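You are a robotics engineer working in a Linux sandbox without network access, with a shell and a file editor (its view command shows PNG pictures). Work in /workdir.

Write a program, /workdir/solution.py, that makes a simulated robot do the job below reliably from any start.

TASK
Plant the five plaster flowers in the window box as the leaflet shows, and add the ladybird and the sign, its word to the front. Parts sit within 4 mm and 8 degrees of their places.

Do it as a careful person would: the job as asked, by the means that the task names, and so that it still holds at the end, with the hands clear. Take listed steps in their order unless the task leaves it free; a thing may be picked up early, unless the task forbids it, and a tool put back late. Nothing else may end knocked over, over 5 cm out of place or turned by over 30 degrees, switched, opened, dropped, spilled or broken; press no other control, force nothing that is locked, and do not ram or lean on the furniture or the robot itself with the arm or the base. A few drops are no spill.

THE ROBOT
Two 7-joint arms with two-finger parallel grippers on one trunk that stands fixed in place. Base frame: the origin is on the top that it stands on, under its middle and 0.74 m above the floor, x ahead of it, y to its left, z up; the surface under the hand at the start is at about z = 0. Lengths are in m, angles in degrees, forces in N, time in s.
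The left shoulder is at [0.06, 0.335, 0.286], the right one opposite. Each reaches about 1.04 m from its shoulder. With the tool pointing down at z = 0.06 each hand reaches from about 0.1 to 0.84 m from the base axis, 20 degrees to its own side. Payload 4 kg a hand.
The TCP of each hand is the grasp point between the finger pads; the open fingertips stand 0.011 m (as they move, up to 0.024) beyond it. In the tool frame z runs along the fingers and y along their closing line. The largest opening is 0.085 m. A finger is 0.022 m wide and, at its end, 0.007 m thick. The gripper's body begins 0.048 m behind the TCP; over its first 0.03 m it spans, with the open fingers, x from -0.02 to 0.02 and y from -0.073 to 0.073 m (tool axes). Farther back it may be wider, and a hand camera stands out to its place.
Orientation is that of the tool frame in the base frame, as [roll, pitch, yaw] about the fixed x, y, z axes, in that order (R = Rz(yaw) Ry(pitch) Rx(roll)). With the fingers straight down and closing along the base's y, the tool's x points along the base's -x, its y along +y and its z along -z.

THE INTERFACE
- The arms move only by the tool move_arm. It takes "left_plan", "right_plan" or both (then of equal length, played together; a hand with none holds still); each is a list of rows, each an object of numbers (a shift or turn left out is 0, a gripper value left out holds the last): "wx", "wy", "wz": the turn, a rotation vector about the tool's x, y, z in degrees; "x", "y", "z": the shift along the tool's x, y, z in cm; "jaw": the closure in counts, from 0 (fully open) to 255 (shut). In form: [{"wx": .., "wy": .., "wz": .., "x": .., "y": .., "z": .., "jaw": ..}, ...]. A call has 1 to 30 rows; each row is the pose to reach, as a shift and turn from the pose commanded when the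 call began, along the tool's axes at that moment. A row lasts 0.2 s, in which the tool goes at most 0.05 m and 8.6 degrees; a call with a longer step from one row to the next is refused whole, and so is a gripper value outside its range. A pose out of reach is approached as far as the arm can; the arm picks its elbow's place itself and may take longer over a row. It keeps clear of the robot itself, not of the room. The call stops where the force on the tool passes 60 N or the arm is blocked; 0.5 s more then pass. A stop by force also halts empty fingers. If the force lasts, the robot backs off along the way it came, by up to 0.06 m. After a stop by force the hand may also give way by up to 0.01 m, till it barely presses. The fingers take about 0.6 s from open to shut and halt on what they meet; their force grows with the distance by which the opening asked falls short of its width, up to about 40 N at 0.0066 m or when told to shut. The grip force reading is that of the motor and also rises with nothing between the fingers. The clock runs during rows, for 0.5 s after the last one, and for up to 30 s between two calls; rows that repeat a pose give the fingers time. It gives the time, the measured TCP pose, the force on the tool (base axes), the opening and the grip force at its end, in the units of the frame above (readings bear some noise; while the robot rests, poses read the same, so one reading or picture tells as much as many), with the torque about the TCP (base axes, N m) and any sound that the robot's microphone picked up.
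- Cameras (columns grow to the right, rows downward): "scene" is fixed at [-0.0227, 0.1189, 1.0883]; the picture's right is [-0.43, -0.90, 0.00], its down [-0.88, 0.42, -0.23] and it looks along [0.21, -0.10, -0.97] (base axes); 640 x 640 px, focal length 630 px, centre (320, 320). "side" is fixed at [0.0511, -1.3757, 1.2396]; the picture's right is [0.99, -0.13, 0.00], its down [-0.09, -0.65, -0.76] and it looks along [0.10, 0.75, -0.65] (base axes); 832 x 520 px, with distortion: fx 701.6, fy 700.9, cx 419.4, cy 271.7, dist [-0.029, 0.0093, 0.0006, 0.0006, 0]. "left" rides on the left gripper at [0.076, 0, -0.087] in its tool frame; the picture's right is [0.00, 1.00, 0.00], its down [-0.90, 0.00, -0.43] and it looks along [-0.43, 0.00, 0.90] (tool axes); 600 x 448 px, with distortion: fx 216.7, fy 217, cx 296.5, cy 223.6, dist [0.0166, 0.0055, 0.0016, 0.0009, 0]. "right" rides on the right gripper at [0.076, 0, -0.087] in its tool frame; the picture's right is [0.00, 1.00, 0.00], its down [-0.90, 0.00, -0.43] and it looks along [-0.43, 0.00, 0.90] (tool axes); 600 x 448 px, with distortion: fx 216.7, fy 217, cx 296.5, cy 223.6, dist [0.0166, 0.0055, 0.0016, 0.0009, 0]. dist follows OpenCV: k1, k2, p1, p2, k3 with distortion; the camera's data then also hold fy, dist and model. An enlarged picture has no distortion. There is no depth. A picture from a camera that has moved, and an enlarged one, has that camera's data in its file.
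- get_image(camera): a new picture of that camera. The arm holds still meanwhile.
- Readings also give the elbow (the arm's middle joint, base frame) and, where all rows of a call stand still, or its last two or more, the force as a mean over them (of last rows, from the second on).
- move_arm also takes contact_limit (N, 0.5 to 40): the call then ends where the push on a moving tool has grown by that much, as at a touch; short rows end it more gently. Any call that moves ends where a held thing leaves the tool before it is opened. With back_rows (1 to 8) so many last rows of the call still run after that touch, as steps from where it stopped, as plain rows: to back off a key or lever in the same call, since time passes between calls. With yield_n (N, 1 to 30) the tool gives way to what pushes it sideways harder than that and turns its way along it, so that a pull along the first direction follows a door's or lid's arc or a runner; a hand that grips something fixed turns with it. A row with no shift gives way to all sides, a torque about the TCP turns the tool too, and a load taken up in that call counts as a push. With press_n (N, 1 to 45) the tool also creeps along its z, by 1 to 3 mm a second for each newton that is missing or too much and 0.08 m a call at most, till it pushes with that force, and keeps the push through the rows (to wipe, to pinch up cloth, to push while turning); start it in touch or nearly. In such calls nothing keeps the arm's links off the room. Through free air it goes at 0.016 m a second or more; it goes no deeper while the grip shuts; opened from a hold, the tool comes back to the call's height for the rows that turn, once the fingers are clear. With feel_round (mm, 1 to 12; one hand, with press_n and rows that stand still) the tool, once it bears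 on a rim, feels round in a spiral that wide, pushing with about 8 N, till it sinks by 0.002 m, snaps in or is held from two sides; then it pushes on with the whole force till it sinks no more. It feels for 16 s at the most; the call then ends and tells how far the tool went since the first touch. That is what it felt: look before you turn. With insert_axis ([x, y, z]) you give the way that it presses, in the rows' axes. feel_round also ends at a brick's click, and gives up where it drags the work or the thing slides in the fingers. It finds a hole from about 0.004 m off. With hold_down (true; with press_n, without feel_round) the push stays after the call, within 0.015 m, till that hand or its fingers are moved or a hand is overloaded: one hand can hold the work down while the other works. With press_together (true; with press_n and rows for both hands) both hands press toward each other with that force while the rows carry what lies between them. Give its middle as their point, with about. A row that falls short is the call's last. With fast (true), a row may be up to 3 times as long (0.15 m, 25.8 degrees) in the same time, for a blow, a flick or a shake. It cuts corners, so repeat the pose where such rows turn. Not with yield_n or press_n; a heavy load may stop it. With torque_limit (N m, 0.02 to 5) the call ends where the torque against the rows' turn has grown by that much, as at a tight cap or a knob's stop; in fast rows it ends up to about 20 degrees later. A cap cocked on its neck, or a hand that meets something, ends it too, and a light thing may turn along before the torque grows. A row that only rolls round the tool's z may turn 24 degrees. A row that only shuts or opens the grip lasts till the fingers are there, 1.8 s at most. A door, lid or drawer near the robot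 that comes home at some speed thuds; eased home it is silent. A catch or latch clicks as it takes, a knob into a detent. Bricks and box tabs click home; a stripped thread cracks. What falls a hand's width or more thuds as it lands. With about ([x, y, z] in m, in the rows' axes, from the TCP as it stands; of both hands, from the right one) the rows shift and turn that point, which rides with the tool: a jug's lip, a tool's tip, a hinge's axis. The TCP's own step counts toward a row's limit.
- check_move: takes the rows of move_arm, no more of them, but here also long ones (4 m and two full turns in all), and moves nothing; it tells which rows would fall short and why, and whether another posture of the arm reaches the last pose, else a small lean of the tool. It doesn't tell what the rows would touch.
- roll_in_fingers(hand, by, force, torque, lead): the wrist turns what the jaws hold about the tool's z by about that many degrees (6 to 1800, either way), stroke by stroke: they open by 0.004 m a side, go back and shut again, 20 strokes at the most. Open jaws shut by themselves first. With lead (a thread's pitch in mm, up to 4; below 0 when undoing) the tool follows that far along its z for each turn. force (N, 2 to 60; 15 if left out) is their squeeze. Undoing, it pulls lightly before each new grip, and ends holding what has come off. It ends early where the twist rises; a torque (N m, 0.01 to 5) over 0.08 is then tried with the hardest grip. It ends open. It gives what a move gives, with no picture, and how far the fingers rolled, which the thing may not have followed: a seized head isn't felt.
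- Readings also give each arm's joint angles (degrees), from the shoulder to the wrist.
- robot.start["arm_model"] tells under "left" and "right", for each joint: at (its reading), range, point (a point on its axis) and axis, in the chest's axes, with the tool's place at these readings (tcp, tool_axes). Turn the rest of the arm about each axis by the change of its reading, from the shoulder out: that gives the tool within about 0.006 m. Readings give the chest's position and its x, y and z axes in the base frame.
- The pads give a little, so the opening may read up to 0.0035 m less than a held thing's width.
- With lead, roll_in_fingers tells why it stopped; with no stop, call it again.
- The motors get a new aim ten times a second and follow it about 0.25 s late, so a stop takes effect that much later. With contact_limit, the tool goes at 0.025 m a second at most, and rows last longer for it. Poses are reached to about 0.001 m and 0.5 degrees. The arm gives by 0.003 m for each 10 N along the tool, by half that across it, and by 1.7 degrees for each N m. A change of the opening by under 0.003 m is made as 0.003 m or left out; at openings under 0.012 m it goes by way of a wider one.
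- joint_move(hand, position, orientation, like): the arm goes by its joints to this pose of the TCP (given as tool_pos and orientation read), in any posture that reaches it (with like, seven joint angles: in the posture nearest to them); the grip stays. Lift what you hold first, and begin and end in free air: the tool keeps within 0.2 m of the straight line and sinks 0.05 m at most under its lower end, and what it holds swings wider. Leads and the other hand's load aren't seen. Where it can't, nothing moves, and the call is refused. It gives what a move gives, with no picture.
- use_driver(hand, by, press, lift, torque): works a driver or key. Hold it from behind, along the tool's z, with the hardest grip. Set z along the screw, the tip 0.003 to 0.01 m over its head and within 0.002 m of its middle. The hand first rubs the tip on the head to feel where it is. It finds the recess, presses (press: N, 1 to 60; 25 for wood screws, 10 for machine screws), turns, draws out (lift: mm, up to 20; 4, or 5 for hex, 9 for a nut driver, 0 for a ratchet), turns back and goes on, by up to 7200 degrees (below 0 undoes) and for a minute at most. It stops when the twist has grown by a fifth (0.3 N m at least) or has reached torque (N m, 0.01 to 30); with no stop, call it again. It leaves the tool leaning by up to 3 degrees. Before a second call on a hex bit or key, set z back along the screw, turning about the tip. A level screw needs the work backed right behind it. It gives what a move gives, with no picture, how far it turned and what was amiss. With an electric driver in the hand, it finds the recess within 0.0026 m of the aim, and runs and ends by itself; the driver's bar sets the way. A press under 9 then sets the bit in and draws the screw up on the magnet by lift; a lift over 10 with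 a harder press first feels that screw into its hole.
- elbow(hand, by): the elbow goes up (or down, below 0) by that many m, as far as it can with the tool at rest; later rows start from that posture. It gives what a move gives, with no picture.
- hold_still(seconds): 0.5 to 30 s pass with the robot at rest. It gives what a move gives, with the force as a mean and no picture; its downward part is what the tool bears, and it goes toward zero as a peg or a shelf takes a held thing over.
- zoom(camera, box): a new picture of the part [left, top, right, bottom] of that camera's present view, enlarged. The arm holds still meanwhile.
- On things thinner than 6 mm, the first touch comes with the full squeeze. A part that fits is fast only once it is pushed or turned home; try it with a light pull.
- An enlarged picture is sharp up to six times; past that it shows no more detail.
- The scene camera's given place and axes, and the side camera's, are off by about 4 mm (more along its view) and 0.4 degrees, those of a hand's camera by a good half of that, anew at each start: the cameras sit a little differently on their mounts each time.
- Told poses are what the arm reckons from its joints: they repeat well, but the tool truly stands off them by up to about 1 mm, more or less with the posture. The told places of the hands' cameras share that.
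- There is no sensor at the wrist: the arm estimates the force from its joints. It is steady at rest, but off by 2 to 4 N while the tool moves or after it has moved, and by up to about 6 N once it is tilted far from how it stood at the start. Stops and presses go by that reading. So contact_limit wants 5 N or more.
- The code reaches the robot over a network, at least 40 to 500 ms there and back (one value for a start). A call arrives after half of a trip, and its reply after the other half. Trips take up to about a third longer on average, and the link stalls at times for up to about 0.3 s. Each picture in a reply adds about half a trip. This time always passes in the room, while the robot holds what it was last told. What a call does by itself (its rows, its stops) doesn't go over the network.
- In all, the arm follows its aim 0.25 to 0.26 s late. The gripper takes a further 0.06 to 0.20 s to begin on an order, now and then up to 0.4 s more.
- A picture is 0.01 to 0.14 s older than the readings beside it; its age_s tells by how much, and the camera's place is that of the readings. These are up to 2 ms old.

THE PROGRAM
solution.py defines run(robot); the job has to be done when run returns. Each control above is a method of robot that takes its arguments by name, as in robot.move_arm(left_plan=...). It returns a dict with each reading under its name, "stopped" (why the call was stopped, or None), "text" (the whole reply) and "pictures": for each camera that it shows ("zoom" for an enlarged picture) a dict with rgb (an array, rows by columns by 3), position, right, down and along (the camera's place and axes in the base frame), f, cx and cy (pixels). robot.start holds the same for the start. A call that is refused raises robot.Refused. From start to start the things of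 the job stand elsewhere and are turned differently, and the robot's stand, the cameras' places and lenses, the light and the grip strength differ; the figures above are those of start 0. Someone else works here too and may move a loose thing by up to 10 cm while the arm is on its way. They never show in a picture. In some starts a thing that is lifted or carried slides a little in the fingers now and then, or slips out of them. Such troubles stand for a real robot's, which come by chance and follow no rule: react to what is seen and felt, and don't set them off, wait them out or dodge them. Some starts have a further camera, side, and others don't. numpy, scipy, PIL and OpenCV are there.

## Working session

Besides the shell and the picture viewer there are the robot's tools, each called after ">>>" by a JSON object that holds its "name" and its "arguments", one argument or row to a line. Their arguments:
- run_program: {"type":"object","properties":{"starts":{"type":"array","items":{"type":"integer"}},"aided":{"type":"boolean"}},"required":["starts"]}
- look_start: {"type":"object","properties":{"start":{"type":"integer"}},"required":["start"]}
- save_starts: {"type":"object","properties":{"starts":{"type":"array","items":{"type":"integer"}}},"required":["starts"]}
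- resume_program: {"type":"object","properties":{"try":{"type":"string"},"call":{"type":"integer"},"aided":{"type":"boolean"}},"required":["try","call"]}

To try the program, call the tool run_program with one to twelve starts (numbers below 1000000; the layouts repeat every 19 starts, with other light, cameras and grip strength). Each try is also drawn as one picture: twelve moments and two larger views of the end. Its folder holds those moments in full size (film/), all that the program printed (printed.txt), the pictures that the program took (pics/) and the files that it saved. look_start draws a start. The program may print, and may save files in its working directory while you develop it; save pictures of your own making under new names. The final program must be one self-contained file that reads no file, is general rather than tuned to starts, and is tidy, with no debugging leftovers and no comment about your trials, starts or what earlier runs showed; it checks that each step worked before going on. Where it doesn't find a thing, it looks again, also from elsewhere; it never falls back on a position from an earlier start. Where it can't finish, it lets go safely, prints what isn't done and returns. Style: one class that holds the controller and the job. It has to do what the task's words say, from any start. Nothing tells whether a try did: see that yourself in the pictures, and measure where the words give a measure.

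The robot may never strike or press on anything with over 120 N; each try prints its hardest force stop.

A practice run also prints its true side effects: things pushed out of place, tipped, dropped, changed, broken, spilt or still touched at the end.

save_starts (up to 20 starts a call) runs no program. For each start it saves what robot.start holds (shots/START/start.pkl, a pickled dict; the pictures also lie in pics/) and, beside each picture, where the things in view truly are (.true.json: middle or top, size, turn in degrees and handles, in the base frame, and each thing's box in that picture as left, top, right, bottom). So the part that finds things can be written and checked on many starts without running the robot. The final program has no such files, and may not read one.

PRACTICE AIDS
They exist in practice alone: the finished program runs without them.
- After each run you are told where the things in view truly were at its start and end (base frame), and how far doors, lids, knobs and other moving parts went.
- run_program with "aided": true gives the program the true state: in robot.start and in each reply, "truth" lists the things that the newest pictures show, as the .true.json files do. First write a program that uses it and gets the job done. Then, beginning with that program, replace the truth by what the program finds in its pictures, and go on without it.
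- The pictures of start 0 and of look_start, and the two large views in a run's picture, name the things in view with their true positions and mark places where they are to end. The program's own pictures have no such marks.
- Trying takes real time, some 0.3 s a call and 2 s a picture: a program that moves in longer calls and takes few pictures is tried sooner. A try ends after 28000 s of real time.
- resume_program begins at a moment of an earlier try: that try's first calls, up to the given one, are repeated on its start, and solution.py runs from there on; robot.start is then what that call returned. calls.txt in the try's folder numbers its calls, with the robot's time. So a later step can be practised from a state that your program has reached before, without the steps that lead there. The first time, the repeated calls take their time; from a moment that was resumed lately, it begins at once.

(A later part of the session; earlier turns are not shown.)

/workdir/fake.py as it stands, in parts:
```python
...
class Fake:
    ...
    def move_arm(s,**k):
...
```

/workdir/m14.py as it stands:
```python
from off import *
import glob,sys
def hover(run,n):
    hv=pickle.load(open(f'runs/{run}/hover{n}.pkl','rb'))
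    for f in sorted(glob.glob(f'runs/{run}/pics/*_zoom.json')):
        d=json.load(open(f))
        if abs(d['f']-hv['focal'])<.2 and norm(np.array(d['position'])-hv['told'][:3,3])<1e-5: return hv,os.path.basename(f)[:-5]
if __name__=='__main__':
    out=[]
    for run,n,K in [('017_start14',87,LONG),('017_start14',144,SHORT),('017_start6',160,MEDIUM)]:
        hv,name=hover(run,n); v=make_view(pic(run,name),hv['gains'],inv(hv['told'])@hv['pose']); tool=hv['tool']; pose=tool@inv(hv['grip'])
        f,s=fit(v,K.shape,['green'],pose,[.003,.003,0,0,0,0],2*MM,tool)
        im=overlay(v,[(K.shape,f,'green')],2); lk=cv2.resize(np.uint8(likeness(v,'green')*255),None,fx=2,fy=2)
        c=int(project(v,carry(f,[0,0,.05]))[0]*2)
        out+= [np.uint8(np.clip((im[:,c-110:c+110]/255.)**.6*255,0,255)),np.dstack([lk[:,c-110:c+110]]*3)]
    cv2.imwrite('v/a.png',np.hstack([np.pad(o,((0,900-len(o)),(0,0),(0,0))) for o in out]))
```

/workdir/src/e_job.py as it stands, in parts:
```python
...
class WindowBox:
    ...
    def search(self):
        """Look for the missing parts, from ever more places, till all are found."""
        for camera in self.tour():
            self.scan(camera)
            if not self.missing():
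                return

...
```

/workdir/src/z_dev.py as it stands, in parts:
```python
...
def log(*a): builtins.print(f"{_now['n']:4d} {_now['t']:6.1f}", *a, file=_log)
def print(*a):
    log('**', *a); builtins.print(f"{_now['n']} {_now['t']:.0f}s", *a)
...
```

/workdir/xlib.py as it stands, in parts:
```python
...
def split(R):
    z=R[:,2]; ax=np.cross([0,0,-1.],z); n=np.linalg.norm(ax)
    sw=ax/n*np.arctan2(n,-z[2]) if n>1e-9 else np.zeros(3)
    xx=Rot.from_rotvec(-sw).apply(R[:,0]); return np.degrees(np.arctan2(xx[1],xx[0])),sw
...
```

```bash
cd /workdir && cat lg.sh off.py m15.py fake.py && ls runs | tail -30 && ls runs/020_start10 | head -50 && nproc
```

```text
#!/bin/bash
# usage: lg.sh run [pattern]
f=$(ls -d /workdir/runs/$1*)/log.txt
if [ -z "$2" ]; then grep -E "=====|LOWER|\*\*|done|REFUSED|ROUND|Error|cpu" $f | sed 's/ q \[[^]]*\]//; s/  */ /g' | cut -c1-${W:-200}
else grep -E "$2" $f | sed 's/ q \[[^]]*\]//; s/  */ /g' | cut -c1-${W:-200}; fi
import pickle,numpy as np,cv2,os
exec(open('src/a_base.py').read()); exec(open('src/b_shapes.py').read()); exec(open('src/c_vision.py').read()); exec(open('src/d_arm.py').read())
np.set_printoptions(precision=3,suppress=True,linewidth=170)
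from grid import grid
def load(run): return pickle.load(open(f'runs/{run}/log.pkl','rb'))
def start(i): return pickle.load(open(f'shots/{i}/start.pkl','rb'))
def gains(i,h): return white_balance(start(i)['pictures'][h]['rgb'])
def toolpose(st,h): return frame(*st[h+'_tool_pos'],*st[h+'_orientation'][::-1])
def overlay(view,items,scale=1):
    im=view.rgb[...,::-1].copy()
    im=cv2.resize(im,None,fx=scale,fy=scale,interpolation=cv2.INTER_CUBIC)
    for shape,T,col in items:
        sp,n,_=border(view,shape,inv(view.pose)@T,col)
        for p in (sp+.5)*scale-.5: cv2.circle(im,tuple(np.int32(p*16)),12,(255,0,255) if col not in('pink','purple','red') else (0,255,255),-1,cv2.LINE_AA,4)
    return im
def ortho(view,T,size,res):
    X,Y=np.meshgrid(np.arange(-size[0]/2,size[0]/2,res)+res/2,-(np.arange(-size[1]/2,size[1]/2,res)+res/2))
    return sample(view.rgb,project(view,carry(T,np.stack([X,Y,0*X],-1))))[...,::-1].copy()
def ticks(im,size,res,step):
    for a in np.arange(-int(size[0]/2/step),int(size[0]/2/step)+1)*step:
        x=int(round((a+size[0]/2)/res-.5)); im[:,x:x+1]=im[:,x:x+1]//2+np.uint8([127,127,0]); cv2.putText(im,f'{a*1e3:.0f}',(x+2,12),0,0.35,(255,255,0))
    for a in np.arange(-int(size[1]/2/step),int(size[1]/2/step)+1)*step:
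        y=int(round((size[1]/2-a)/res-.5)); im[y:y+1]=im[y:y+1]//2+np.uint8([127,127,0]); cv2.putText(im,f'{a*1e3:.0f}',(2,y-2),0,0.35,(255,255,0))
    return im
import json
from PIL import Image
def pic(run,name):
    d=json.load(open(f'runs/{run}/pics/{name}.json')); d['rgb']=np.array(Image.open(f'runs/{run}/pics/{name}.png').convert('RGB')); return d

_mv=make_view
def make_view(picture,g,a,b=None): return _mv(picture,g,told_frame(picture),a) if b is None else _mv(picture,g,a,b)
from off import *
from m14 import hover
out=[]
for run,n,K in [('020_start11',169,SHORT),('020_start12',176,SHORT),('020_start13',143,SHORT)]:
    hv,name=hover(run,n) if False else (pickle.load(open(f'runs/{run}/hover{n}.pkl','rb')),None)
    import glob
    name=min(glob.glob(f'runs/{run}/pics/*_zoom.json'),key=lambda f:(lambda d:abs(d['f']-hv['focal'])+1e3*norm(np.array(d['position'])-hv['told'][:3,3]))(json.load(open(f))))
    name=os.path.basename(name)[:-5]
    v=make_view(pic(run,name),hv['gains'],hv['told'],inv(hv['told'])@hv['pose']); tool=hv['tool']; pose=tool@inv(hv['grip'])
    im=overlay(v,[(K.shape,pose,'green')],2); lk=cv2.resize(np.uint8(likeness(v,'green')*255),None,fx=2,fy=2)
    c=int(project(v,carry(pose,[0,0,.05]))[0]*2)
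    out+= [np.uint8(np.clip((im[:,c-130:c+130]/255.)**.6*255,0,255)),np.dstack([lk[:,c-130:c+130]]*3)]
cv2.imwrite('v/a.png',np.hstack([np.pad(o,((0,900-len(o)),(0,0),(0,0))) for o in out]))
import sys,time,glob
from off import *
exec(open('src/e_job.py').read())
def truth(i):
    seen={}
    for f in glob.glob(f'shots/{i}/pics/*.true.json'):
        for t in json.load(open(f))['things']: seen[(t['name'],tuple(t['centre']))]=t
    return list(seen.values())
class Fake:
    class Refused(Exception): pass
    def __init__(s,i):
        s.start=start(i); s.st=dict(s.start); s.m={h:arm_model(s.start,h) for h in HANDS}; s.t=0; s.w=None
    def put(s,h,T,q):
        s.st=dict(s.st); s.st[h+'_tool_pos']=T[:3,3].tolist(); s.st[h+'_orientation']=Rotation.from_matrix(T[:3,:3]).as_euler('xyz',degrees=True).tolist(); s.st[h+'_joint angles']=list(q); s.st['stopped']=None
        return s.st
    def move_arm(s,**k):
        h='left' if 'left_plan' in k else 'right'; rows=k[h+'_plan']; T0=toolpose(s.st,h); q=s.st[h+'_joint angles']
        if 'jaw' in rows[0]:
            w=.0852-rows[0]['jaw']*.000334; s.st=dict(s.st); s.st[h+'_width']=s.st[h+'_width']-.014 if rows[0]['jaw']==255 else w; s.t+=1.2; return s.st
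        for r in rows[::3]+rows[-1:]:
            T=T0@nudge([r['x']/100,r['y']/100,r['z']/100,r['wx']*DEG,r['wy']*DEG,r['wz']*DEG]); q,c=follow(s.m[h],[q],T[None]); q=q[0]
        if np.isinf(c[0]): print('      !! limit',h,q.round())
        s.t+=.5+.2*len(rows); s.low='contact_limit' in k
        return s.put(h,T,q)
    def joint_move(s,hand,position,orientation,like):
        s.t+=1.5+abs(np.array(like)-s.st[hand+'_joint angles']).max()/22; s.low=False
        return s.put(hand,frame(*position,*orientation[::-1]),like)
class W(WindowBox):
    def look(s,*a,**k): return None
    def measure(s,p,h): return True
    def measure_load(s,v): pass
    def measure_place(s,v,step): return s.goal(step)
    def planter_stands(s,h): return True
    def lower(s,r):
        s.move(r.hand,r.entry,raised(r.low,early_release(r))); return True
    def cheapest(s,plans):
        c,r=super().cheapest(plans)
        if r is not None:
            lean=np.degrees(np.arccos(np.clip(-r.low[2,2],-1,1)))
            s.nt+=f' [{r.hand[0]} c{c:.1f} t{r.crowding:.1f} l{lean:.0f} w{r.grip.width*1e3:.0f}'+(f' e{early_release(r)*1e3:.0f}' if early_release(r) else '')+']'
            s.worst=max(s.worst,c)
        else: s.nt+=' [none]'; s.worst=99
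        return c,r
    def travel(s,hand,goal,posture):
        s.tt=[]; super().travel(hand,goal,posture)
    def put_aside(s): s.nt+=' ASIDE'; super().put_aside()
NAMES={'red rose head':ROSE,'yellow daisy head':YELLOW,'pink daisy head':PINK,'purple bud head':BUD,'blue star flower head':STAR,'leaf pair':LEAF}
def setup(i,cls=W):
    f=Fake(i); w=cls(f); T=truth(i); f.w='grip'; f.low=False; w.nt=''; w.worst=0
    P=[t for t in T if 'planter' in t['name']][0]; L=[t for t in T if t['name']=='long stem'][0]
    w.shift(w.planter,frame(*P['centre'][:2],0,P['yaw'])); w.shift(w.rack,frame(*L['centre'][:2],0,L['yaw'])@frame(.035,-.072))
    for t in T:
        if t['name'] in NAMES:
            p=[p for p in w.missing() if p.kind is NAMES[t['name']]][0]; p.pose=frame(*t['centre'][:2],0,t['yaw'])
    rose=[p for p in w.parts if p.kind is ROSE][0]; best=(0,None)
    for v in w.views.values():
        for m,t in patches(v,'red',.012,4e-4,16e-4):
            if norm(m[:2]-rose.pose[:2,3])>.035 and t>.2:
                p,o,sh=recognise(v,LADYBIRD.shape,['red'],frame(*m[:2]),[0,90,180,270],.01)
                if o>best[0]: best=(o,p)
    [p for p in w.parts if p.kind is LADYBIRD][0].pose=best[1]
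    w.map_others(list(w.views.values()))
    return f,w
if __name__=='__main__':
  for i in map(int,sys.argv[1:]):
    f,w=setup(i); t0=time.time(); print('== layout',i,'others',len(w.others),'lady',w.parts[6].pose[:2,3])
    for step in w.steps:
        w.nt=''; w.worst=0; w.carry_out(step)
        if w.worst>2.5 or len(sys.argv)==2: print(f'  {step.kind.name:13s}',w.nt)
    print(f'  cpu {time.time()-t0:.0f} sim {f.t:.0f}',[s.kind.name for s in w.steps if not s.part])
007_start1
007_start14
007_start2
007_start3
007_start4
008_start6
009_start6
010_start6
011_start6
012_start6
013_start6
014_start6
015_start6
016_start6
017_start14
017_start6
018_start6
019_start6
020_start10
020_start11
020_start12
020_start13
020_start15
020_start16
020_start17
020_start18
020_start5
020_start7
020_start8
020_start9
calls.txt
film
film.png
hover1382.pkl
hover1402.pkl
hover1421.pkl
hover1440.pkl
hover1460.pkl
hover1468.pkl
hover1488.pkl
hover1511.pkl
hover1533.pkl
hover1553.pkl
hover1575.pkl
hover1597.pkl
hover1617.pkl
hover1637.pkl
hover1656.pkl
hover1675.pkl
hover47.pkl
log.txt
ov
pics
printed.txt
solution.py
2
```

```bash
cd /workdir && cat m14.py st1.py st2.py; W=220 ./lg.sh 020_start10 "." | sed -n 40,75p; python st1.py 020 | head -60
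```

```text
from off import *
import glob,sys
def hover(run,n):
    hv=pickle.load(open(f'runs/{run}/hover{n}.pkl','rb'))
    for f in sorted(glob.glob(f'runs/{run}/pics/*_zoom.json')):
        d=json.load(open(f))
        if abs(d['f']-hv['focal'])<.2 and norm(np.array(d['position'])-hv['told'][:3,3])<1e-5: return hv,os.path.basename(f)[:-5]
if __name__=='__main__':
    out=[]
    for run,n,K in [('017_start14',87,LONG),('017_start14',144,SHORT),('017_start6',160,MEDIUM)]:
        hv,name=hover(run,n); v=make_view(pic(run,name),hv['gains'],inv(hv['told'])@hv['pose']); tool=hv['tool']; pose=tool@inv(hv['grip'])
        f,s=fit(v,K.shape,['green'],pose,[.003,.003,0,0,0,0],2*MM,tool)
        im=overlay(v,[(K.shape,f,'green')],2); lk=cv2.resize(np.uint8(likeness(v,'green')*255),None,fx=2,fy=2)
        c=int(project(v,carry(f,[0,0,.05]))[0]*2)
        out+= [np.uint8(np.clip((im[:,c-110:c+110]/255.)**.6*255,0,255)),np.dstack([lk[:,c-110:c+110]]*3)]
    cv2.imwrite('v/a.png',np.hstack([np.pad(o,((0,900-len(o)),(0,0),(0,0))) for o in out]))
import re,glob,sys,numpy as np,collections
np.set_printoptions(precision=1,suppress=True,linewidth=200)
pat=sys.argv[1]
D=collections.defaultdict(lambda:collections.defaultdict(list))
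def vec(s): return np.array(s.replace('|',' ').split(),float)
for f in sorted(glob.glob(f'runs/{pat}*/log.txt')):
    kind=None; first=False
    for l in open(f):
        if '=====' in l: kind=re.search(r'===== (.*) x ',l)[1]; kind='stem' if 'stem' in kind else kind if kind in('sign','ladybird','leaf pair') else 'head'; first=True
        w=l.split()
        if len(w)<3: continue
        tag=f.split('/')[1]+':'+w[0]
        if w[2]=='load' and first:
            v=vec(re.search(r'tool axes \(([^)]*)\)',l)[1]); sh=eval(l[l.rindex('['):]); D[kind]['load'].append((v,tag,sh)); first=False
        if w[2]=='LOWER' and w[3]=='True':
            v=vec(re.search(r'off \(([^)]*)\)',l)[1]); v[2]-=float(w[-1])*1e3; D[kind]['lower'].append((v,tag,''))
        if w[2]=='LOWER' and w[3]=='False': D[kind]['miss'].append(tag)
        if w[2]=='done': D[kind]['done'].append((vec(re.search(r'\(([^)]*)\)',l)[1]),tag,''))
for k,d in D.items():
    print('==',k,'misses',len(d['miss']),d['miss'][:4])
    for t in('load','lower','done'):
        A=np.array([x[0] for x in d[t]]); print(' ',t,len(A),'med',np.median(A,0),'sd',1.48*np.median(abs(A-np.median(A,0)),0))
        for v,tag,sh in d[t]:
            if abs(v[:3]).max()>2.2 or abs(v[3:]).max()>3.2: print('      ',tag,v,sh)
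import re,glob,sys,numpy as np
def vec(s): return np.array(s.replace('|',' ').replace(',',' ').split(),float)
rows=[]
for f in sorted(glob.glob(f'runs/{sys.argv[1]}*/log.txt')):
    kind=None
    for l in open(f):
        if '=====' in l: kind=re.search(r'===== (.*) x ',l)[1]; R={}
        if kind!='leaf pair': continue
        w=l.split()
        if w[2]=='measure' and 'turn' not in R: R['y']=float(re.search(r' y(\S+) ',l)[1])
        if w[2]=='jaw' and 'turn' not in R:
            m=re.search(r'\] \[([^\]]*)\] q.* w (\S+) (\S+)',l)
            if float(m[3])>10: o=vec(m[1]); R.update(turn=(o[2]-R['y']+90)%180-90,lean=o[1],w=float(m[2]),F=float(m[3]))
        if w[2]=='load' and 'dy' not in R: R['dy']=vec(re.search(r'load \(([^)]*)\)',l)[1])[5]; R['tag']=f.split('/')[1][4:]+':'+w[0]
        if w[2]=='LOWER' and 'z' not in R: R['z']=vec(re.search(r'off \(([^)]*)\)',l)[1])[2]-float(w[-1])*1e3
        if w[2]=='feel': R['w2']=float(re.search(r' w (\S+) ',l)[1])
        if w[2]=='measure' and 'z' in R and 'end' not in R: R['end']=vec(re.search(r'\(([^)]*)\)',l)[1])[5]; rows.append(R)
for R in sorted(rows,key=lambda R:(round(R['turn']/15),R['dy'])): print(f"{R['tag']:12s} turn {R['turn']:6.1f} lean {R['lean']:4.0f} w {R['w']} {R['w2']} F {R['F']:4.0f} dyaw {R['dy']:5.1f} sum {R['turn']+R['dy']:5.1f} z {R['z']:5.1f} end {R['end']:5.1f}")
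 49 123.5 LOWER True off (-0.0 -0.6 0.2 | 0.0 -0.2 0.3) early 0.0
 50 123.5 stands True [0.52]
 51 125.3 jaw l [321.4 -9. 68.3] [-179.9, -14.9, -177.1] F [0.7, 1.0, -0.7] w 44.5 0.1
 52 126.5 mv l [322.1 -8.6 79.3] [-179.9, -14.9, -177.1] F [0.0, 1.2, -1.3] w 44.5 0.0
 53 128.1 mv l [337.7 -8.1 137.5] [-179.9, -14.9, -177.1] F [-0.2, -0.2, -0.8] w 44.5 0.1
 54 128.1 measure ladybird True [316.2 -8.8 40.1 y-87.5 lean0.0] (-0.2 -0.7 0.0 | -0.0 -0.0 -0.2) [0.98, 0.98, 0.98, 0.44]
 54 128.1 done ladybird (0.2 -0.8 0.1 | 0.0 0.0 -0.2)
 54 128.1 ===== sign x -60 cpu 16
 54 128.1 plan 2.29 ('left', '[314.7 369.3 59.9 y16.7 lean0.0]', 'w 64 tight 0.01')
 55 131.0 mv l [337.7 -8. 209. ] [-179.8, -14.9, -177.1] F [0.4, 1.2, -0.2] w 44.5 0.0
 56 139.2 jm l [315. 369.6 220.8] [179.8, 0.3, 16.5] F [-1.0, -0.3, 0.6] w 44.5 0.0
 57 141.1 mv l [314.4 369.2 155. ] [179.9, 0.3, 16.4] F [-1.3, -0.2, 0.1] w 44.5 0.0
 58 141.1 measure sign True [315.3 365.9 24.0 y-73.0 lean0.0] (3.4 -0.4 -0.0 | 0.0 0.0 0.4) [0.85, 0.85, 0.85]
 59 143.0 jaw l [314.5 369.1 155.2] [179.9, 0.3, 16.9] F [-1.7, 0.3, -0.3] w 77.4 0.0
 60 148.3 feel l [315. 365.7 59.3] [179.9, 0.3, 16.9] F [-1.5, -0.6, 0.6] w 77.4 0.1
 61 150.0 jaw l [315.2 366. 59.9] [-180.0, 0.0, 17.1] F [-0.7, 0.5, -0.4] w 0.0 32.8 heard: crash
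 62 151.6 jaw l [315.2 366.1 59.8] [-180.0, 0.0, 17.1] F [-0.7, 0.4, -0.1] w 78.1 0.1
 63 153.2 mv l [315. 366.3 95.1] [-180.0, 0.0, 17.1] F [-0.8, 1.6, 0.5] w 78.1 0.0
 64 154.8 mv l [315.4 366.3 155. ] [-180.0, -0.1, 17.1] F [-2.3, 1.0, 0.1] w 78.1 0.2
 64 154.8 ** sign: the fingers did not get hold of it
 64 154.8 plan 1.80 ('left', '[317.3 366.5 59.7 y17.0 lean15.0]', 'w 64 tight 0.52')
 65 156.5 mv l [314.8 365.7 198.3] [-180.0, -0.1, 17.1] F [0.0, 0.9, -0.8] w 78.1 0.0
 66 158.5 jm l [332.1 371. 223. ] [-180.0, 14.9, 17.0] F [-1.2, 0.4, -0.6] w 78.1 0.1
 67 160.3 mv l [332. 370.7 152.7] [-180.0, 14.9, 17.0] F [-1.1, 0.9, -1.2] w 78.1 0.1
 68 160.3 measure sign True [316.3 372.6 24.0 y107.2 lean0.0] (-6.1 2.9 0.0 | -0.0 -0.0 -179.8) [0.52, 0.51, 0.5]
 68 160.3 ** sign: it lies otherwise than was thought
 68 160.3 plan 2.07 ('left', '[316.3 372.6 59.9 y17.2 lean0.0]', 'w 64 tight 0.05')
 69 162.7 mv l [316.3 372.6 154.8] [-179.8, 0.0, 17.0] F [0.4, 0.8, -1.7] w 78.1 0.1
 70 162.7 measure sign False [316.3 372.6 24.0 y107.2 lean0.0] (0.0 -0.0 0.0 | 0.0 0.0 -0.0) [0.18, 0.33, 0.14]
 71 162.7 spot rack False [385.1 390.4 0.0 y-73.3 lean0.0]
 72 162.7 spot rack False [385.1 390.4 0.0 y-73.3 lean0.0]
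 73 162.7 spot rack True [385.0 390.5 0.0 y-73.2 lean0.0]
 82 162.7 scan left [] missing ['sign']
 86 162.7 scan scene [] missing ['sign']
 94 162.7 scan side [] missing ['sign']
 95 182.1 mv l [315.9 372.5 198.8] [-179.8, 0.0, 17.0] F [-1.4, 1.9, -1.4] w 78.1 0.1
== ladybird misses 0 []
  load 12 med [-0.2  0.   0.   0.   0.  -0.2] sd [0.3 0.4 0.1 0.  0.  0.2]
  lower 12 med [ 0.1 -0.2  0.3  0.1 -0.1 -0.1] sd [0.1 0.4 0.1 0.1 0.2 0.1]
  done 12 med [ 0.5 -0.5 -0.1  0.   0.  -0.4] sd [0.2 0.4 0.4 0.  0.  0.4]
== stem misses 32 ['020_start10:1464', '020_start11:172', '020_start11:178', '020_start11:185']
  load 60 med [0.2 0.  0.  0.  0.  0. ] sd [0.3 0.3 0.  0.1 0.1 0.1]
       020_start10:1460 [ 5.   0.1 -8.8  0.2 -0.9  2.6] [0.6, 0.73, 0.74, 0.73, 0.72]
       020_start11:169 [ 4.   0.1 -4.7  0.4  2.7  0.6] [0.46, 0.54, 0.49, 0.35, 0.46]
       020_start12:176 [ 4.9 -0.1 -5.7  0.5  2.6  0.4] [0.5, 0.54, 0.54, 0.52, 0.49]
       020_start13:143 [ 3.7 -0.3 -7.4 -0.5  0.  -1.2] [0.6, 0.72, 0.71, 0.72, 0.69]
       020_start13:187 [ 4.4 -0.1 -4.8  0.1  3.8  0.3] [0.49, 0.5, 0.5, 0.37, 0.47]
       020_start7:170 [ 4.2 -0.4 -5.3 -0.  -1.1 -1.5] [0.57, 0.49, 0.57, 0.56, 0.58]
  lower 57 med [0.1 0.  0.2 0.  0.  0. ] sd [0.3 0.3 0.4 0.1 0.1 0.1]
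       020_start12:120 [-0.3 -0.7  4.  -0.2  0.   0.1] 
       020_start15:115 [ 0.8 -0.1  3.5  0.  -0.2 -0.2] 
       020_start7:173 [-1.2  0.2 -5.9 -0.   0.2  0.1] 
  done 57 med [ 0.1  0.  -0.2  0.   0.  -0.1] sd [0.3 0.3 0.3 0.1 0.1 1.2]
       020_start7:178 [ 0.1 -0.  -0.   0.  -0.   3.4] 
== leaf pair misses 0 []
  load 57 med [ 0.   0.   0.   0.   0.1 -2.1] sd [0.4 0.4 0.  0.  0.1 1.5]
       020_start10:1511 [ 0.5 -0.1  1.8 -0.2  1.5 -3.9] [0.82, 0.85, 0.86, 0.85, 0.86]
       020_start10:1533 [ 0.3 -0.3 -1.8 -0.1  2.5 -3.6] [0.75, 0.6, 0.59, 0.75, 0.76]
       020_start11:241 [-0.7 -0.1  2.3 -0.2  1.4 -4. ] [0.87, 0.92, 0.92, 0.92, 0.93]
       020_start11:307 [ -0.9   0.6  -0.3   1.    0.6 -11.6] [0.28, 0.85, 0.85, 0.85, 0.85]
       020_start12:314 [ 1.3 -0.3 -1.6 -1.3  1.1 -6.4] [0.86, 0.87, 0.4, 0.87, 0.87]
       020_start15:213 [ 0.   0.6 -0.1 -0.  -0.  -4.6] [0.85, 0.85, 0.85, 0.85, 0.85]
       020_start15:276 [ 0.1  0.5  1.8 -0.3  1.2 -4.6] [0.97, 0.98, 0.98, 0.98, 0.98]
       020_start17:228 [-0.6  0.4 -1.2 -1.   1.2 -8.6] [0.69, 0.74, 0.79, 0.8, 0.8]
       020_start18:188 [-0.3 -0.   0.3 -0.4  1.6 -3.3] [0.89, 0.92, 0.93, 0.92, 0.91]
       020_start18:272 [-0.6 -0.2 -1.7 -0.7  2.  -6.1] [0.85, 0.85, 0.44, 0.85, 0.84]
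       020_start5:209 [-0.8 -0.1  1.6 -0.4  0.7 -7.2] [0.86, 0.86, 0.86, 0.86, 0.86]
       020_start5:265 [-1.   0.1 -0.1 -0.   0.1 -5.7] [0.93, 0.93, 0.93, 0.93, 0.93]
       020_start5:314 [-0.8 -0.7 -1.3 -1.2  1.3 -5.9] [0.81, 0.83, 0.51, 0.84, 0.82]
       020_start7:211 [ 0.5 -0.2  0.  -0.   0.  -5. ] [0.87, 0.86, 0.85, 0.86, 0.86]
       020_start7:253 [ 2.  -0.5  0.1  0.1 -0.  -8.9] [0.97, 0.96, 0.96, 0.97, 0.96]
  lower 58 med [ 0.   0.2 -0.5  0.   0.   0. ] sd [0.4 0.4 0.6 0.1 0.1 0.1]
       020_start12:277 [-0.9  0.6 -2.7  0.1  0.1  0.1] 
       020_start13:329 [ 0.6 -0.7 -3.   0.   0.2 -0.2] 
       020_start16:207 [-0.4  0.9 -3.2  0.2 -0.  -0.2] 
       020_start8:244 [-0.8  0.4 -3.   0.3  0.2 -0.2] 
  done 57 med [ 0.1 -0.1 -0.2  0.   0.  -0.2] sd [0.4 0.6 0.3 0.1 0.1 0.3]
       020_start17:196 [ 0.2  0.1 -0.5 -0.2 -0.2 -3.4] 
       020_start7:241 [ 2.8  0.1 -0.2  0.2 -0.3 -0.6] 
       020_start9:195 [ 0.1 -0.2 -0.4 -0.1  0.  -3.8] 
== head misses 0 []
  load 57 med [0.1 0.1 0.  0.  0.  0. ] sd [0.3 0.4 0.  0.  0.1 0.4]
       020_start16:308 [ 1.1  0.3  3.1 -0.1  0.6 -0. ] [0.8, 0.92, 0.91, 0.93, 0.92]
       020_start5:375 [ 1.2 -0.4 -0.   0.   0.  -3.3] [0.95, 0.94, 0.94, 0.94, 0.95]
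  lower 57 med [0.2 0.1 0.1 0.  0.  0. ] sd [0.7 0.7 0.3 0.1 0.1 0.1]
  done 57 med [ 0.3 -0.1 -0.2  0.   0.   0. ] sd [0.4 0.6 0.3 0.3 0.3 0.3]
== sign misses 0 []
  load 11 med [ 0.2  0.3 -0.1  0.   0.2 -0.1] sd [0.3 0.3 0.1 0.  0.1 0.3]
       020_start16:65 [ 0.6  0.6 -7.4  0.1 -0.7  0.1] [0.12, 0.69, 0.68, 0.89, 0.97]
       020_start7:69 [ 4.4 -0.5 -0.8 -1.1 -5.7 -0.6] [0.36, 0.25, 0.21, 0.21, 0.42]
  lower 11 med [ 0.   0.   1.2 -0.1  0.  -0.1] sd [0.3 0.4 0.7 0.1 0.1 0.1]
  done 11 med [ 0.1 -0.6 -0.2  0.   0.   0.1] sd [0.4 0.3 0.3 0.  0.  0.1]
```

View /workdir/runs/020_start15/film.png

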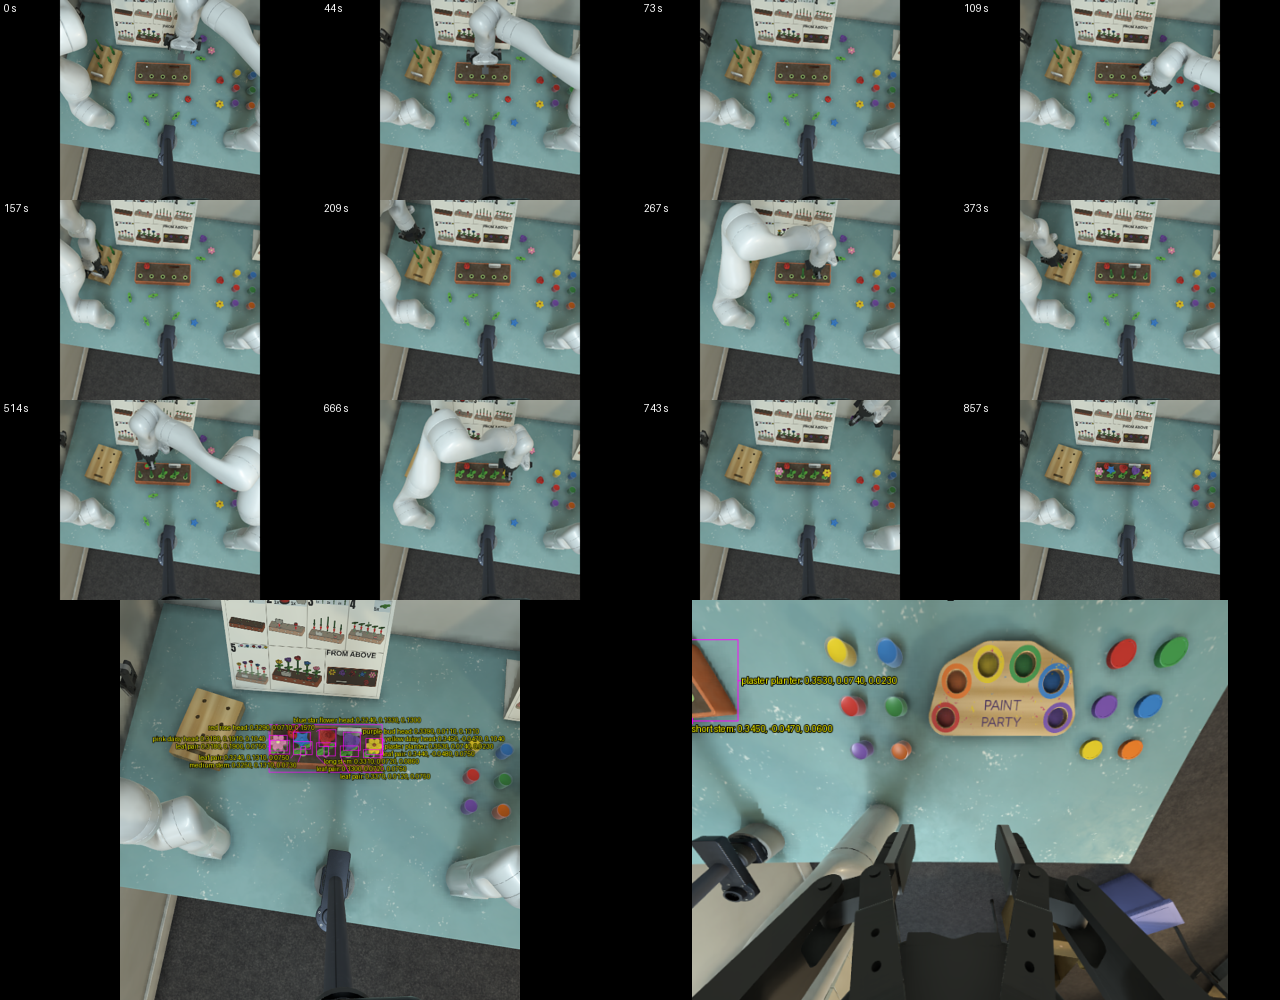

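```bash
cd /workdir && cat > st3.py <<'E'
import re,glob,sys,numpy as np,collections
for f in sorted(glob.glob(f'runs/{sys.argv[1]}*/log.txt')):
    D=collections.defaultdict(list); kind=None
    for l in open(f):
        if '=====' in l: kind=re.search(r'===== (.*) x ',l)[1]; kind='stem' if 'stem' in kind else kind
        w=l.split()
        if len(w)>3 and w[2]=='jaw':
            m=re.search(r' w (\S+) (\S+)',l)
            if float(m[2])>5: D[kind].append((float(m[1]),float(m[2])))
    print(f.split('/')[1],' '.join(f"{k.split()[0]}:"+'/'.join(f'{a:.1f}' for a in sorted({min(v)[0],max(v)[0]}))+f"@{np.median([b for a,b in v]):.0f}" for k,v in D.items()))
E
python st3.py 020; python st3.py 01; python st3.py 00
```

```text
020_start10 ladybird:30.7@44 sign:0.0@33 stem:9.9@44 leaf:20.8@44 yellow:38.4@43 pink:38.4@44 purple:41.6@44 blue:38.7@44 red:38.7@43
020_start11 ladybird:30.8@32 sign:63.6@32 stem:10.1@32 leaf:20.7@32 yellow:38.4@32 purple:41.7@32 blue:38.9@32 red:38.9@31
020_start12 ladybird:30.9@36 sign:63.6@36 stem:10.1@36 leaf:20.8@36 yellow:38.4@36 purple:41.6@36 blue:38.9@35 red:38.9@36
020_start13 ladybird:30.0@42 sign:63.6@42 stem:10.1@42 leaf:20.7@42 yellow:0.0/38.4@36 purple:40.9@42 blue:39.2@41 red:38.9@42
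020_start15 ladybird:30.7@22 sign:63.7@23 stem:9.9@23 leaf:20.8@23 yellow:38.5@23 pink:38.5@22 purple:41.6@23 blue:39.5@23 red:38.7@23
020_start16 ladybird:29.9@31 sign:63.5@31 stem:9.9@31 leaf:20.9/56.0@31 yellow:38.3@31 pink:38.3@31 purple:40.0@31 blue:38.9@30 red:38.9@31
020_start17 ladybird:30.8@31 sign:63.6@30 stem:10.0@31 leaf:20.8/56.0@31 yellow:38.4@31 pink:38.4@31 purple:41.6@31 blue:39.2@31 red:38.8@31
020_start18 ladybird:30.8@30 sign:63.6@30 stem:10.0@30 leaf:20.8@30 yellow:38.4@30 pink:0.0/38.4@27 purple:40.8@29 blue:39.2@30 red:38.8@30
020_start5 ladybird:30.7@38 sign:63.5@38 stem:10.0@38 leaf:0.0/20.8@38 yellow:38.5@38 pink:38.5@38 purple:41.5@37 blue:38.7@38 red:39.3@37
020_start7 ladybird:30.8@22 sign:63.7@22 stem:10.1@23 leaf:20.6@23 yellow:38.5@23 pink:38.5@22 purple:40.9@23 blue:39.2@23 red:0.0/38.8@20
020_start8 ladybird:32.8@33 sign:63.6@33 stem:9.9@33 leaf:0.0/20.9@33 yellow:38.5@33 pink:38.5@32 purple:43.6@33 blue:39.2@33 red:38.7@32
020_start9 ladybird:30.4@35 sign:63.7@35 stem:10.1@35 leaf:20.6/56.0@35 yellow:38.5@35 pink:42.0@35 purple:41.6@35 blue:38.8@35 red:41.3@35
010_start6 
011_start6 
012_start6 
014_start6 
015_start6 
016_start6 
017_start14 ladybird:30.8@24 sign:63.7@23 stem:10.0@24 leaf:20.5/21.3@24 yellow:38.3@24 pink:38.3@24 purple:41.6@23 blue:39.2@24 red:39.2@24
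017_start6 ladybird:30.7@33 sign:63.5@33 stem:9.9@33 leaf:20.3/20.9@32 yellow:38.3@33 pink:38.3@32 blue:39.1@33
018_start6 
019_start6 
008_start6 
009_start6 ladybird:30.7@32 sign:63.5@32 stem:9.9@23
```

```bash
cd /workdir && for r in 009_start6 017_start6 017_start14; do grep -n "jaws(" runs/$r/solution.py | head -8; done; grep " jaw " runs/009_start6/log.txt | sed 's/ q \[[^]]*\]//' | cut -c1-160 | head -20;  grep -n jaw runs/009_start6/calls.txt | head -20
```

```text
723:    def jaws(self, hand, width):
1115:        self.jaws(hand, route.grip.width + SPARE)
1118:            self.jaws(hand, route.grip.width - 0.008)
1121:            self.jaws(hand, route.grip.width + SPARE)
1142:        self.jaws(route.hand, self.grip.width + SPARE)
742:    def jaws(self, hand, width):
1130:        self.jaws(hand, route.grip.width + SPARE)
1133:            self.jaws(hand, 0)
1136:            self.jaws(hand, route.grip.width + SPARE)
1178:        self.jaws(route.hand, self.grip.width + SPARE)
742:    def jaws(self, hand, width):
1130:        self.jaws(hand, route.grip.width + SPARE)
1133:            self.jaws(hand, 0)
1136:            self.jaws(hand, route.grip.width + SPARE)
1178:        self.jaws(route.hand, self.grip.width + SPARE)
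  38   89.2     jaw r [ 344.5 -203.1   97.4] [-179.8, 0.0, 3.4] F [0.0, -0.5, -1.2] w 45.2 0.1 right joints allow a turn about the tool's z of: [230.0, -270.0]
  40   94.7     jaw r [ 346.7 -204.    27.6] [-179.8, 0.1, 2.4] F [1.2, -1.3, -0.2] w 30.7 32.2 right joints allow a turn about the tool's z of: [230.0, -270.0]
  50  109.8     jaw r [334.6 -50.9  70.4] [179.7, 0.1, -0.7] F [2.0, -1.3, 0.0] w 44.7 0.2 right joints allow a turn about the tool's z of: [190.0, -280.0]
  59  125.0     jaw l [287.2 314.5 153.1] [-180.0, 14.8, 11.3] F [-0.1, 0.1, 0.8] w 77.1 0.0 left joints allow a turn about the tool's z of: [290.0, -180.0]
  61  131.7     jaw l [273.7 311.3  60.1] [179.6, 14.9, 11.2] F [0.4, 0.2, 0.8] w 63.5 32.3 left joints allow a turn about the tool's z of: [290.0, -260.0]
 143  260.3     jaw l [274.8 310.1  69.6] [-180.0, 12.1, 10.9] F [0.6, 0.4, 2.0] w 77.7 0.0 left joints allow a turn about the tool's z of: [290.0, -260.0]
 150  270.1     jaw l [406.5 373.4 239.8] [-179.7, -0.1, 40.6] F [0.8, -0.3, 1.5] w 24.4 0.1 left joints allow a turn about the tool's z of: [220.0, -150.0]
 152  276.5     jaw l [406.7 373.4 144.6] [180.0, 0.3, 41.2] F [0.3, 0.2, 0.9] w 9.9 20.5 left joints allow a turn about the tool's z of: [290.0, -220.0]
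 234  404.1     jaw l [411.  375.2 168. ] [179.8, 0.6, 40.4] F [0.7, 0.3, 0.5] w 24.1 0.0 left joints allow a turn about the tool's z of: [290.0, -220.0]
 240  411.2     jaw l [357.8 362.8 214. ] [-179.9, -0.1, 26.1] F [-0.7, 0.3, 0.8] w 24.1 0.1 left joints allow a turn about the tool's z of: [200.0, -160.0]
 242  417.3     jaw l [357.5 363.6 118.8] [179.8, 0.3, 27.1] F [0.1, 1.3, 1.1] w 9.9 22.8 left joints allow a turn about the tool's z of: [280.0, -240.0]
 324  550.4     jaw l [359.4 362.8 142.6] [-180.0, -9.7, 40.7] F [0.9, -0.6, 0.0] w 24.1 0.1 left joints allow a turn about the tool's z of: [310.0, -230.0]
 330  558.6     jaw l [419.3 305.  213.4] [179.8, 0.2, 55.9] F [0.8, 0.0, 1.0] w 24.1 0.0 left joints allow a turn about the tool's z of: [310.0, -120.0]
 332  564.9     jaw l [420.1 304.1 118.5] [-179.6, 0.5, 58.4] F [0.5, -1.7, 1.8] w 9.9 23.3 left joints allow a turn about the tool's z of: [310.0, -180.0]
 414  696.3     jaw l [419.7 310.6 142.7] [179.6, 2.4, 115.1] F [1.1, -0.3, 1.2] w 24.1 0.1 left joints allow a turn about the tool's z of: [360.0, -130.0]
 420  708.7     jaw l [319.5 320.9 187.5] [-179.9, 0.0, 11.1] F [-0.6, -0.5, 0.3] w 24.1 0.0 left joints allow a turn about the tool's z of: [190.0, -160.0]
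 422  714.9     jaw l [319.7 319.3  92.5] [-179.7, 0.2, 12.6] F [1.8, 0.0, 0.6] w 9.9 22.8 left joints allow a turn about the tool's z of: [290.0, -260.0]
 504  851.6     jaw l [319.8 321.6  95.6] [-179.7, -11.8, -125.1] F [0.3, -0.1, 1.1] w 23.5 0.0 left joints allow a turn about the tool's z of: [140.0, -360.0]
 511  860.6     jaw l [319.  320.5 187.7] [179.9, 0.0, -153.9] F [1.1, -0.1, 1.4] w 23.5 0.0 left joints allow a turn about the tool's z of: [20.0, -330.0]
 513  866.7     jaw l [318.3 318.4  92.7] [180.0, 0.6, -155.4] F [0.3, 1.5, 1.3] w 9.9 24.6 left joints allow a turn about the tool's z of: [120.0, -360.0]
```

```bash
cd /workdir && cat e6.py | head -40; cat build.py; sed -n 55,64p runs/020_start10/calls.txt | cut -c1-200
```

```text
import numpy as np, cv2
from scipy.spatial.transform import Rotation as R
np.set_printoptions(precision=1, suppress=True, linewidth=200)
H='left'
def pose(r):
    p=np.eye(4); p[:3,:3]=R.from_euler('xyz',r[H+'_orientation'],degrees=True).as_matrix(); p[:3,3]=r[H+'_tool_pos']; return p
def gap(a,b):
    s=np.linalg.inv(a)@b; return np.r_[s[:3,3],R.from_matrix(s[:3,:3]).as_rotvec()]
def T(x=0,y=0,z=0):
    p=np.eye(4); p[:3,3]=np.array([x,y,z])*1e-3; return p
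def run(robot):
    f=open('log.txt','w',buffering=1)
    r=robot.move_arm(left_plan=[{'x':0}])
    S=dict(C=pose(r),r=r)
    def show(tag):
        r=S['r']; m=pose(r); C=S['C']
        print(f'{tag:8s}', m[:3,3]*1e3,'err',(m[:3,3]-C[:3,3])*1e3,np.degrees(R.from_matrix(m[:3,:3]@C[:3,:3].T).as_rotvec()),'F',r[H+'_wrist_force'],'T',r[H+'_ft_torque'],r[H+'_width'],r[H+'_grasp_force'],r['stopped'] or '',*[l for l in r['text'].split('\n') if not l.startswith(('left','right','chest','time'))],file=f)
    def go(tag,goal,n=1,hold=1,**k):
        g=gap(S['C'],goal); rows=[dict(zip(('x','y','z','wx','wy','wz'),map(float,np.r_[g[:3]*100,np.degrees(g[3:])]*min(i+1,n)/n))) for i in range(n+hold)]
        S['r']=robot.move_arm(left_plan=rows,**k); S['C']=goal; show(tag)
    def jaw(c):
        S['r']=robot.move_arm(left_plan=[{'jaw':c}]); show('jaw')
    def to(tag,x,y,z,n=1,**k):
        go(tag,T(*(np.array([x,y,z])-pose(S['r'])[:3,3]*1e3))@S['C'],n,**k)
    if r['time']>200:
        to('entry',387.5,34.8,182,3); to('entry',387.5,34.8,182)
        go('in',T(z=-28)@S['C'],7)
        jaw(180); go('up',T(z=50)@S['C'],2); jaw(255)
        to('over',387.5,34.8,184,2)
        for k in range(16):
            go('push',T(z=-2)@S['C'],hold=2)
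            if S['r'][H+'_wrist_force'][2]>36: break
        go('up',T(z=40)@S['C'],2); jaw(180); to('down',387.5,34.8,145,4); jaw(255)
        for k in range(4): go('pull',T(z=2)@S['C'],hold=2)
    else:
        g=np.eye(4); g[:3,:3]=R.from_euler('xyz',[180,12.2,-0.6],degrees=True).as_matrix(); g[:3,3]=[.334,.0942,.084]
        go('entry',g,3); to('entry',334,94.2,84)
        for k in range(14):
            go('in',T(z=-2)@S['C'],hold=2)
            if k%3==2: robot.zoom(camera=H,box=[200,150,400,300])
import sys,glob
src=''.join(open(f).read() for f in sorted(glob.glob('/workdir/src/[a-e]_*.py')))
if 'dev' in sys.argv: src+='\n\n'+open('/workdir/src/z_dev.py').read()
for a in sys.argv[1:]:
    if a.endswith('.py'): src+='\n\n'+open(a).read()
open('/workdir/solution.py','w').write(src)
print(len(src.splitlines()),'lines')
55 131.0 s move_arm
56 139.2 s joint_move
57 141.1 s move_arm
58 141.3 s zoom
59 143.0 s move_arm
60 148.3 s move_arm
61 150.0 s move_arm
62 151.6 s move_arm
63 153.2 s move_arm
64 154.8 s move_arm
```

```bash
cd /workdir && cat > e8.py <<'E'
def run(robot):
    r=robot.start
    H=min(('left','right'),key=lambda h:r[h+'_tool_pos'][2])
    W=63.6 if r[H+'_width']>.07 else 10 if r[H+'_width']<.027 else r[H+'_width']*1e3-14
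    def jaw(w):
        c=max(0,min(255,round((85.2-w)/.334)))
        r=robot.move_arm(**{H+'_plan':[{'jaw':c}]})
        return f"{r[H+'_width']*1e3:.1f}@{r[H+'_grasp_force']}"+(' CRASH' if 'crash' in r['text'] else '')
    for s in [0,0.5,1,1.5,2,2.5,3,3.5,4,5,6]+([7,8,9] if W==10 else []):
        a=jaw(W-s); r=robot.move_arm(**{H+'_plan':[{'x':0}]*3})
        print(W,s,a,r[H+'_grasp_force'],jaw(W+14))
E
cp e8.py solution.py; W=150 ./lg.sh 020_start13 "=====| jaw " | head -16
```

```text
 33 73.0 ===== ladybird x 88 cpu 12
 38 93.5 jaw l [ 253.5 -306.5 98.1] [-180.0, -0.1, -92.7] F [0.0, -2.2, -0.4] w 45.1 0.0
 40 99.1 jaw l [ 253.9 -304.9 28.9] [-179.9, -0.1, -93.7] F [0.3, -1.4, 3.3] w 30.0 41.9
 50 116.9 jaw l [315.6 -48.1 69.2] [180.0, -0.1, -2.1] F [1.1, -1.2, -0.1] w 43.7 0.0
 53 119.4 ===== sign x -60 cpu 15
 58 128.2 jaw l [245.7 327.4 152.8] [-179.9, 15.0, 0.4] F [0.7, -0.5, 1.0] w 77.6 0.0
 60 135.0 jaw l [229.8 324.5 59.9] [-179.9, 15.2, 1.4] F [-0.9, 0.2, 1.6] w 63.6 41.7
 70 151.8 jaw l [307.7 99.1 65.7] [-179.9, 15.1, 1.9] F [-0.1, -0.5, -0.3] w 77.3 0.0
 73 154.5 ===== long stem x 0 cpu 16
 78 162.6 jaw l [373.1 363.8 239.4] [180.0, -0.1, 45.2] F [1.3, -0.9, -1.3] w 24.4 0.1
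 80 168.8 jaw l [372. 362.2 144.3] [-179.9, 0.0, 46.2] F [1.2, -1.3, 0.6] w 10.1 41.9
 90 187.0 jaw l [365. 41.8 152.4] [-180.0, -0.1, 31.7] F [1.7, -1.0, 1.9] w 23.5 0.0
 93 189.9 ===== medium stem x -60 cpu 17
 97 196.0 jaw l [374.2 293.9 213.7] [180.0, 0.1, 90.4] F [0.6, -0.9, 1.4] w 23.5 0.0
 99 202.2 jaw l [373.4 292.3 119. ] [180.0, 0.1, 90.4] F [0.5, 0.3, 1.4] w 10.1 42.5
 109 219.6 jaw l [363.5 101.5 126.8] [-180.0, 0.3, 61.9] F [0.1, -1.7, 1.7] w 24.4 0.0
```

>>> {"name": "resume_program", "arguments": {
  "try": "020_start10",
  "call": 60
}}

```text
start 10: the program ran to its end; ended at 194 s after 33 calls; force stops 0; side effects: none; picture: runs/021_start10/film.png
truly, at the start (base frame, m): plaster planter middle [0.336, 0.082, 0.023], turned -83.0 degrees; short stem middle [0.362, 0.38, 0.052], turned -73.0 degrees; leaf pair middle [0.21, 0.025, 0.007], turned -92.0 degrees; yellow daisy head middle [0.183, -0.297, 0.011], turned -135.0 degrees; medium stem middle [0.464, 0.374, 0.065], turned -73.0 degrees; leaf pair middle [0.205, 0.313, 0.007], turned -112.0 degrees; purple bud head middle [0.452, -0.153, 0.012], turned 38.0 degrees; long stem middle [0.443, 0.441, 0.078], turned -73.0 degrees; leaf pair middle [0.139, 0.1, 0.007], turned 113.0 degrees; red rose head middle [0.382, -0.237, 0.012], turned 168.0 degrees; medium stem middle [0.395, 0.427, 0.065], turned -73.0 degrees; leaf pair middle [0.47, -0.015, 0.007], turned 39.0 degrees; blue star flower head middle [0.268, -0.287, 0.011], turned 5.0 degrees; short stem middle [0.416, 0.36, 0.052], turned -73.0 degrees; leaf pair middle [0.118, -0.072, 0.007], turned -25.0 degrees; pink daisy head middle [0.089, -0.165, 0.011], turned -14.0 degrees
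truly, at the end (base frame, m): plaster planter middle [0.336, 0.082, 0.023], turned -83.0 degrees; short stem middle [0.363, 0.38, 0.052], turned -73.0 degrees; leaf pair middle [0.21, 0.025, 0.007], turned -92.0 degrees; yellow daisy head middle [0.183, -0.297, 0.011], turned -135.0 degrees; medium stem middle [0.464, 0.374, 0.065], turned -73.0 degrees; leaf pair middle [0.205, 0.313, 0.007], turned -112.0 degrees; purple bud head middle [0.452, -0.153, 0.012], turned 38.0 degrees; long stem middle [0.443, 0.441, 0.078], turned -73.0 degrees; leaf pair middle [0.139, 0.1, 0.007], turned 113.0 degrees; red rose head middle [0.382, -0.237, 0.012], turned 168.0 degrees; medium stem middle [0.395, 0.427, 0.065], turned -73.0 degrees; leaf pair middle [0.47, -0.015, 0.007], turned 39.0 degrees; blue star flower head middle [0.268, -0.287, 0.011], turned 5.0 degrees; short stem middle [0.416, 0.36, 0.052], turned -73.0 degrees; leaf pair middle [0.118, -0.072, 0.007], turned -25.0 degrees; pink daisy head middle [0.089, -0.165, 0.011], turned -14.0 degrees
63.6 0 63.7@0.1 0.2 77.4@0.1
63.6 0.5 63.7@0.1 0.0 77.4@0.1
63.6 1 63.7@3.5 3.2 77.1@0.1
63.6 1.5 63.7@21.6 20.5 77.4@0.2
63.6 2 63.7@16.6 16.8 77.4@0.1
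63.6 2.5 63.7@21.2 21.7 77.4@0.1
63.6 3 63.7@17.1 17.0 77.4@0.0
63.6 3.5 63.7@16.2 17.0 77.4@0.0
63.6 4 63.7@16.3 16.8 77.4@0.1
63.6 5 63.7@21.6 20.9 77.4@0.0
63.6 6 63.7@26.4 25.8 77.4@0.0
```

>>> {"name": "resume_program", "arguments": {
  "try": "020_start13",
  "call": 79
}}

```text
start 13: the program ran to its end; ended at 221 s after 42 calls; force stops 0; side effects: none; picture: runs/022_start13/film.png
truly, at the start (base frame, m): plaster planter middle [0.343, 0.041, 0.023], turned -88.0 degrees; short stem middle [0.278, 0.325, 0.052], turned -89.0 degrees; leaf pair middle [0.459, 0.119, 0.007], turned -133.0 degrees; yellow daisy head middle [0.079, -0.233, 0.011], turned 129.0 degrees; medium stem middle [0.374, 0.292, 0.065], turned -89.0 degrees; leaf pair middle [0.228, 0.198, 0.007], turned 132.0 degrees; purple bud head middle [0.406, -0.273, 0.012], turned -14.0 degrees; long stem middle [0.373, 0.362, 0.078], turned -89.0 degrees; leaf pair middle [0.487, 0.024, 0.007], turned 57.0 degrees; red rose head middle [0.129, -0.029, 0.012], turned 9.0 degrees; medium stem middle [0.323, 0.361, 0.065], turned -89.0 degrees; leaf pair middle [0.148, 0.083, 0.007], turned -173.0 degrees; blue star flower head middle [0.479, -0.069, 0.011], turned -137.0 degrees; short stem middle [0.324, 0.291, 0.052], turned -89.0 degrees; leaf pair middle [0.234, -0.204, 0.007], turned 100.0 degrees; pink daisy head middle [0.397, -0.338, 0.011], turned 94.0 degrees
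truly, at the end (base frame, m): plaster planter middle [0.343, 0.041, 0.023], turned -88.0 degrees; short stem middle [0.278, 0.325, 0.052], turned -89.0 degrees; leaf pair middle [0.459, 0.119, 0.007], turned -133.0 degrees; yellow daisy head middle [0.079, -0.233, 0.011], turned 129.0 degrees; medium stem middle [0.374, 0.292, 0.065], turned -89.0 degrees; leaf pair middle [0.228, 0.198, 0.007], turned 132.0 degrees; purple bud head middle [0.406, -0.273, 0.012], turned -14.0 degrees; long stem middle [0.373, 0.362, 0.078], turned -89.0 degrees; leaf pair middle [0.487, 0.024, 0.007], turned 57.0 degrees; red rose head middle [0.129, -0.029, 0.012], turned 9.0 degrees; medium stem middle [0.323, 0.361, 0.065], turned -89.0 degrees; leaf pair middle [0.148, 0.083, 0.007], turned -173.0 degrees; blue star flower head middle [0.479, -0.069, 0.011], turned -137.0 degrees; short stem middle [0.324, 0.291, 0.052], turned -89.0 degrees; leaf pair middle [0.234, -0.204, 0.007], turned 100.0 degrees; pink daisy head middle [0.397, -0.338, 0.011], turned 94.0 degrees
10 0 10.4@0.0 0.0 24.4@0.1
10 0.5 10.1@2.8 3.4 23.5@0.0
10 1 10.1@1.6 1.9 23.5@0.1
10 1.5 10.1@18.9 19.2 24.1@0.1
10 2 10.1@24.8 24.7 24.1@0.2
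10 2.5 10.1@25.1 24.9 24.1@0.2
10 3 10.1@25.0 25.2 24.1@0.0
10 3.5 10.1@27.0 26.7 23.5@0.1
10 4 10.1@27.2 27.0 23.5@0.1
10 5 10.1@26.9 27.1 23.5@0.1
10 6 10.1@35.7 35.8 23.5@0.0
10 7 10.1@22.8 22.5 24.1@0.1
10 8 10.1@29.2 28.9 23.5@0.1
10 9 10.1@42.1 42.3 23.5@0.0
```

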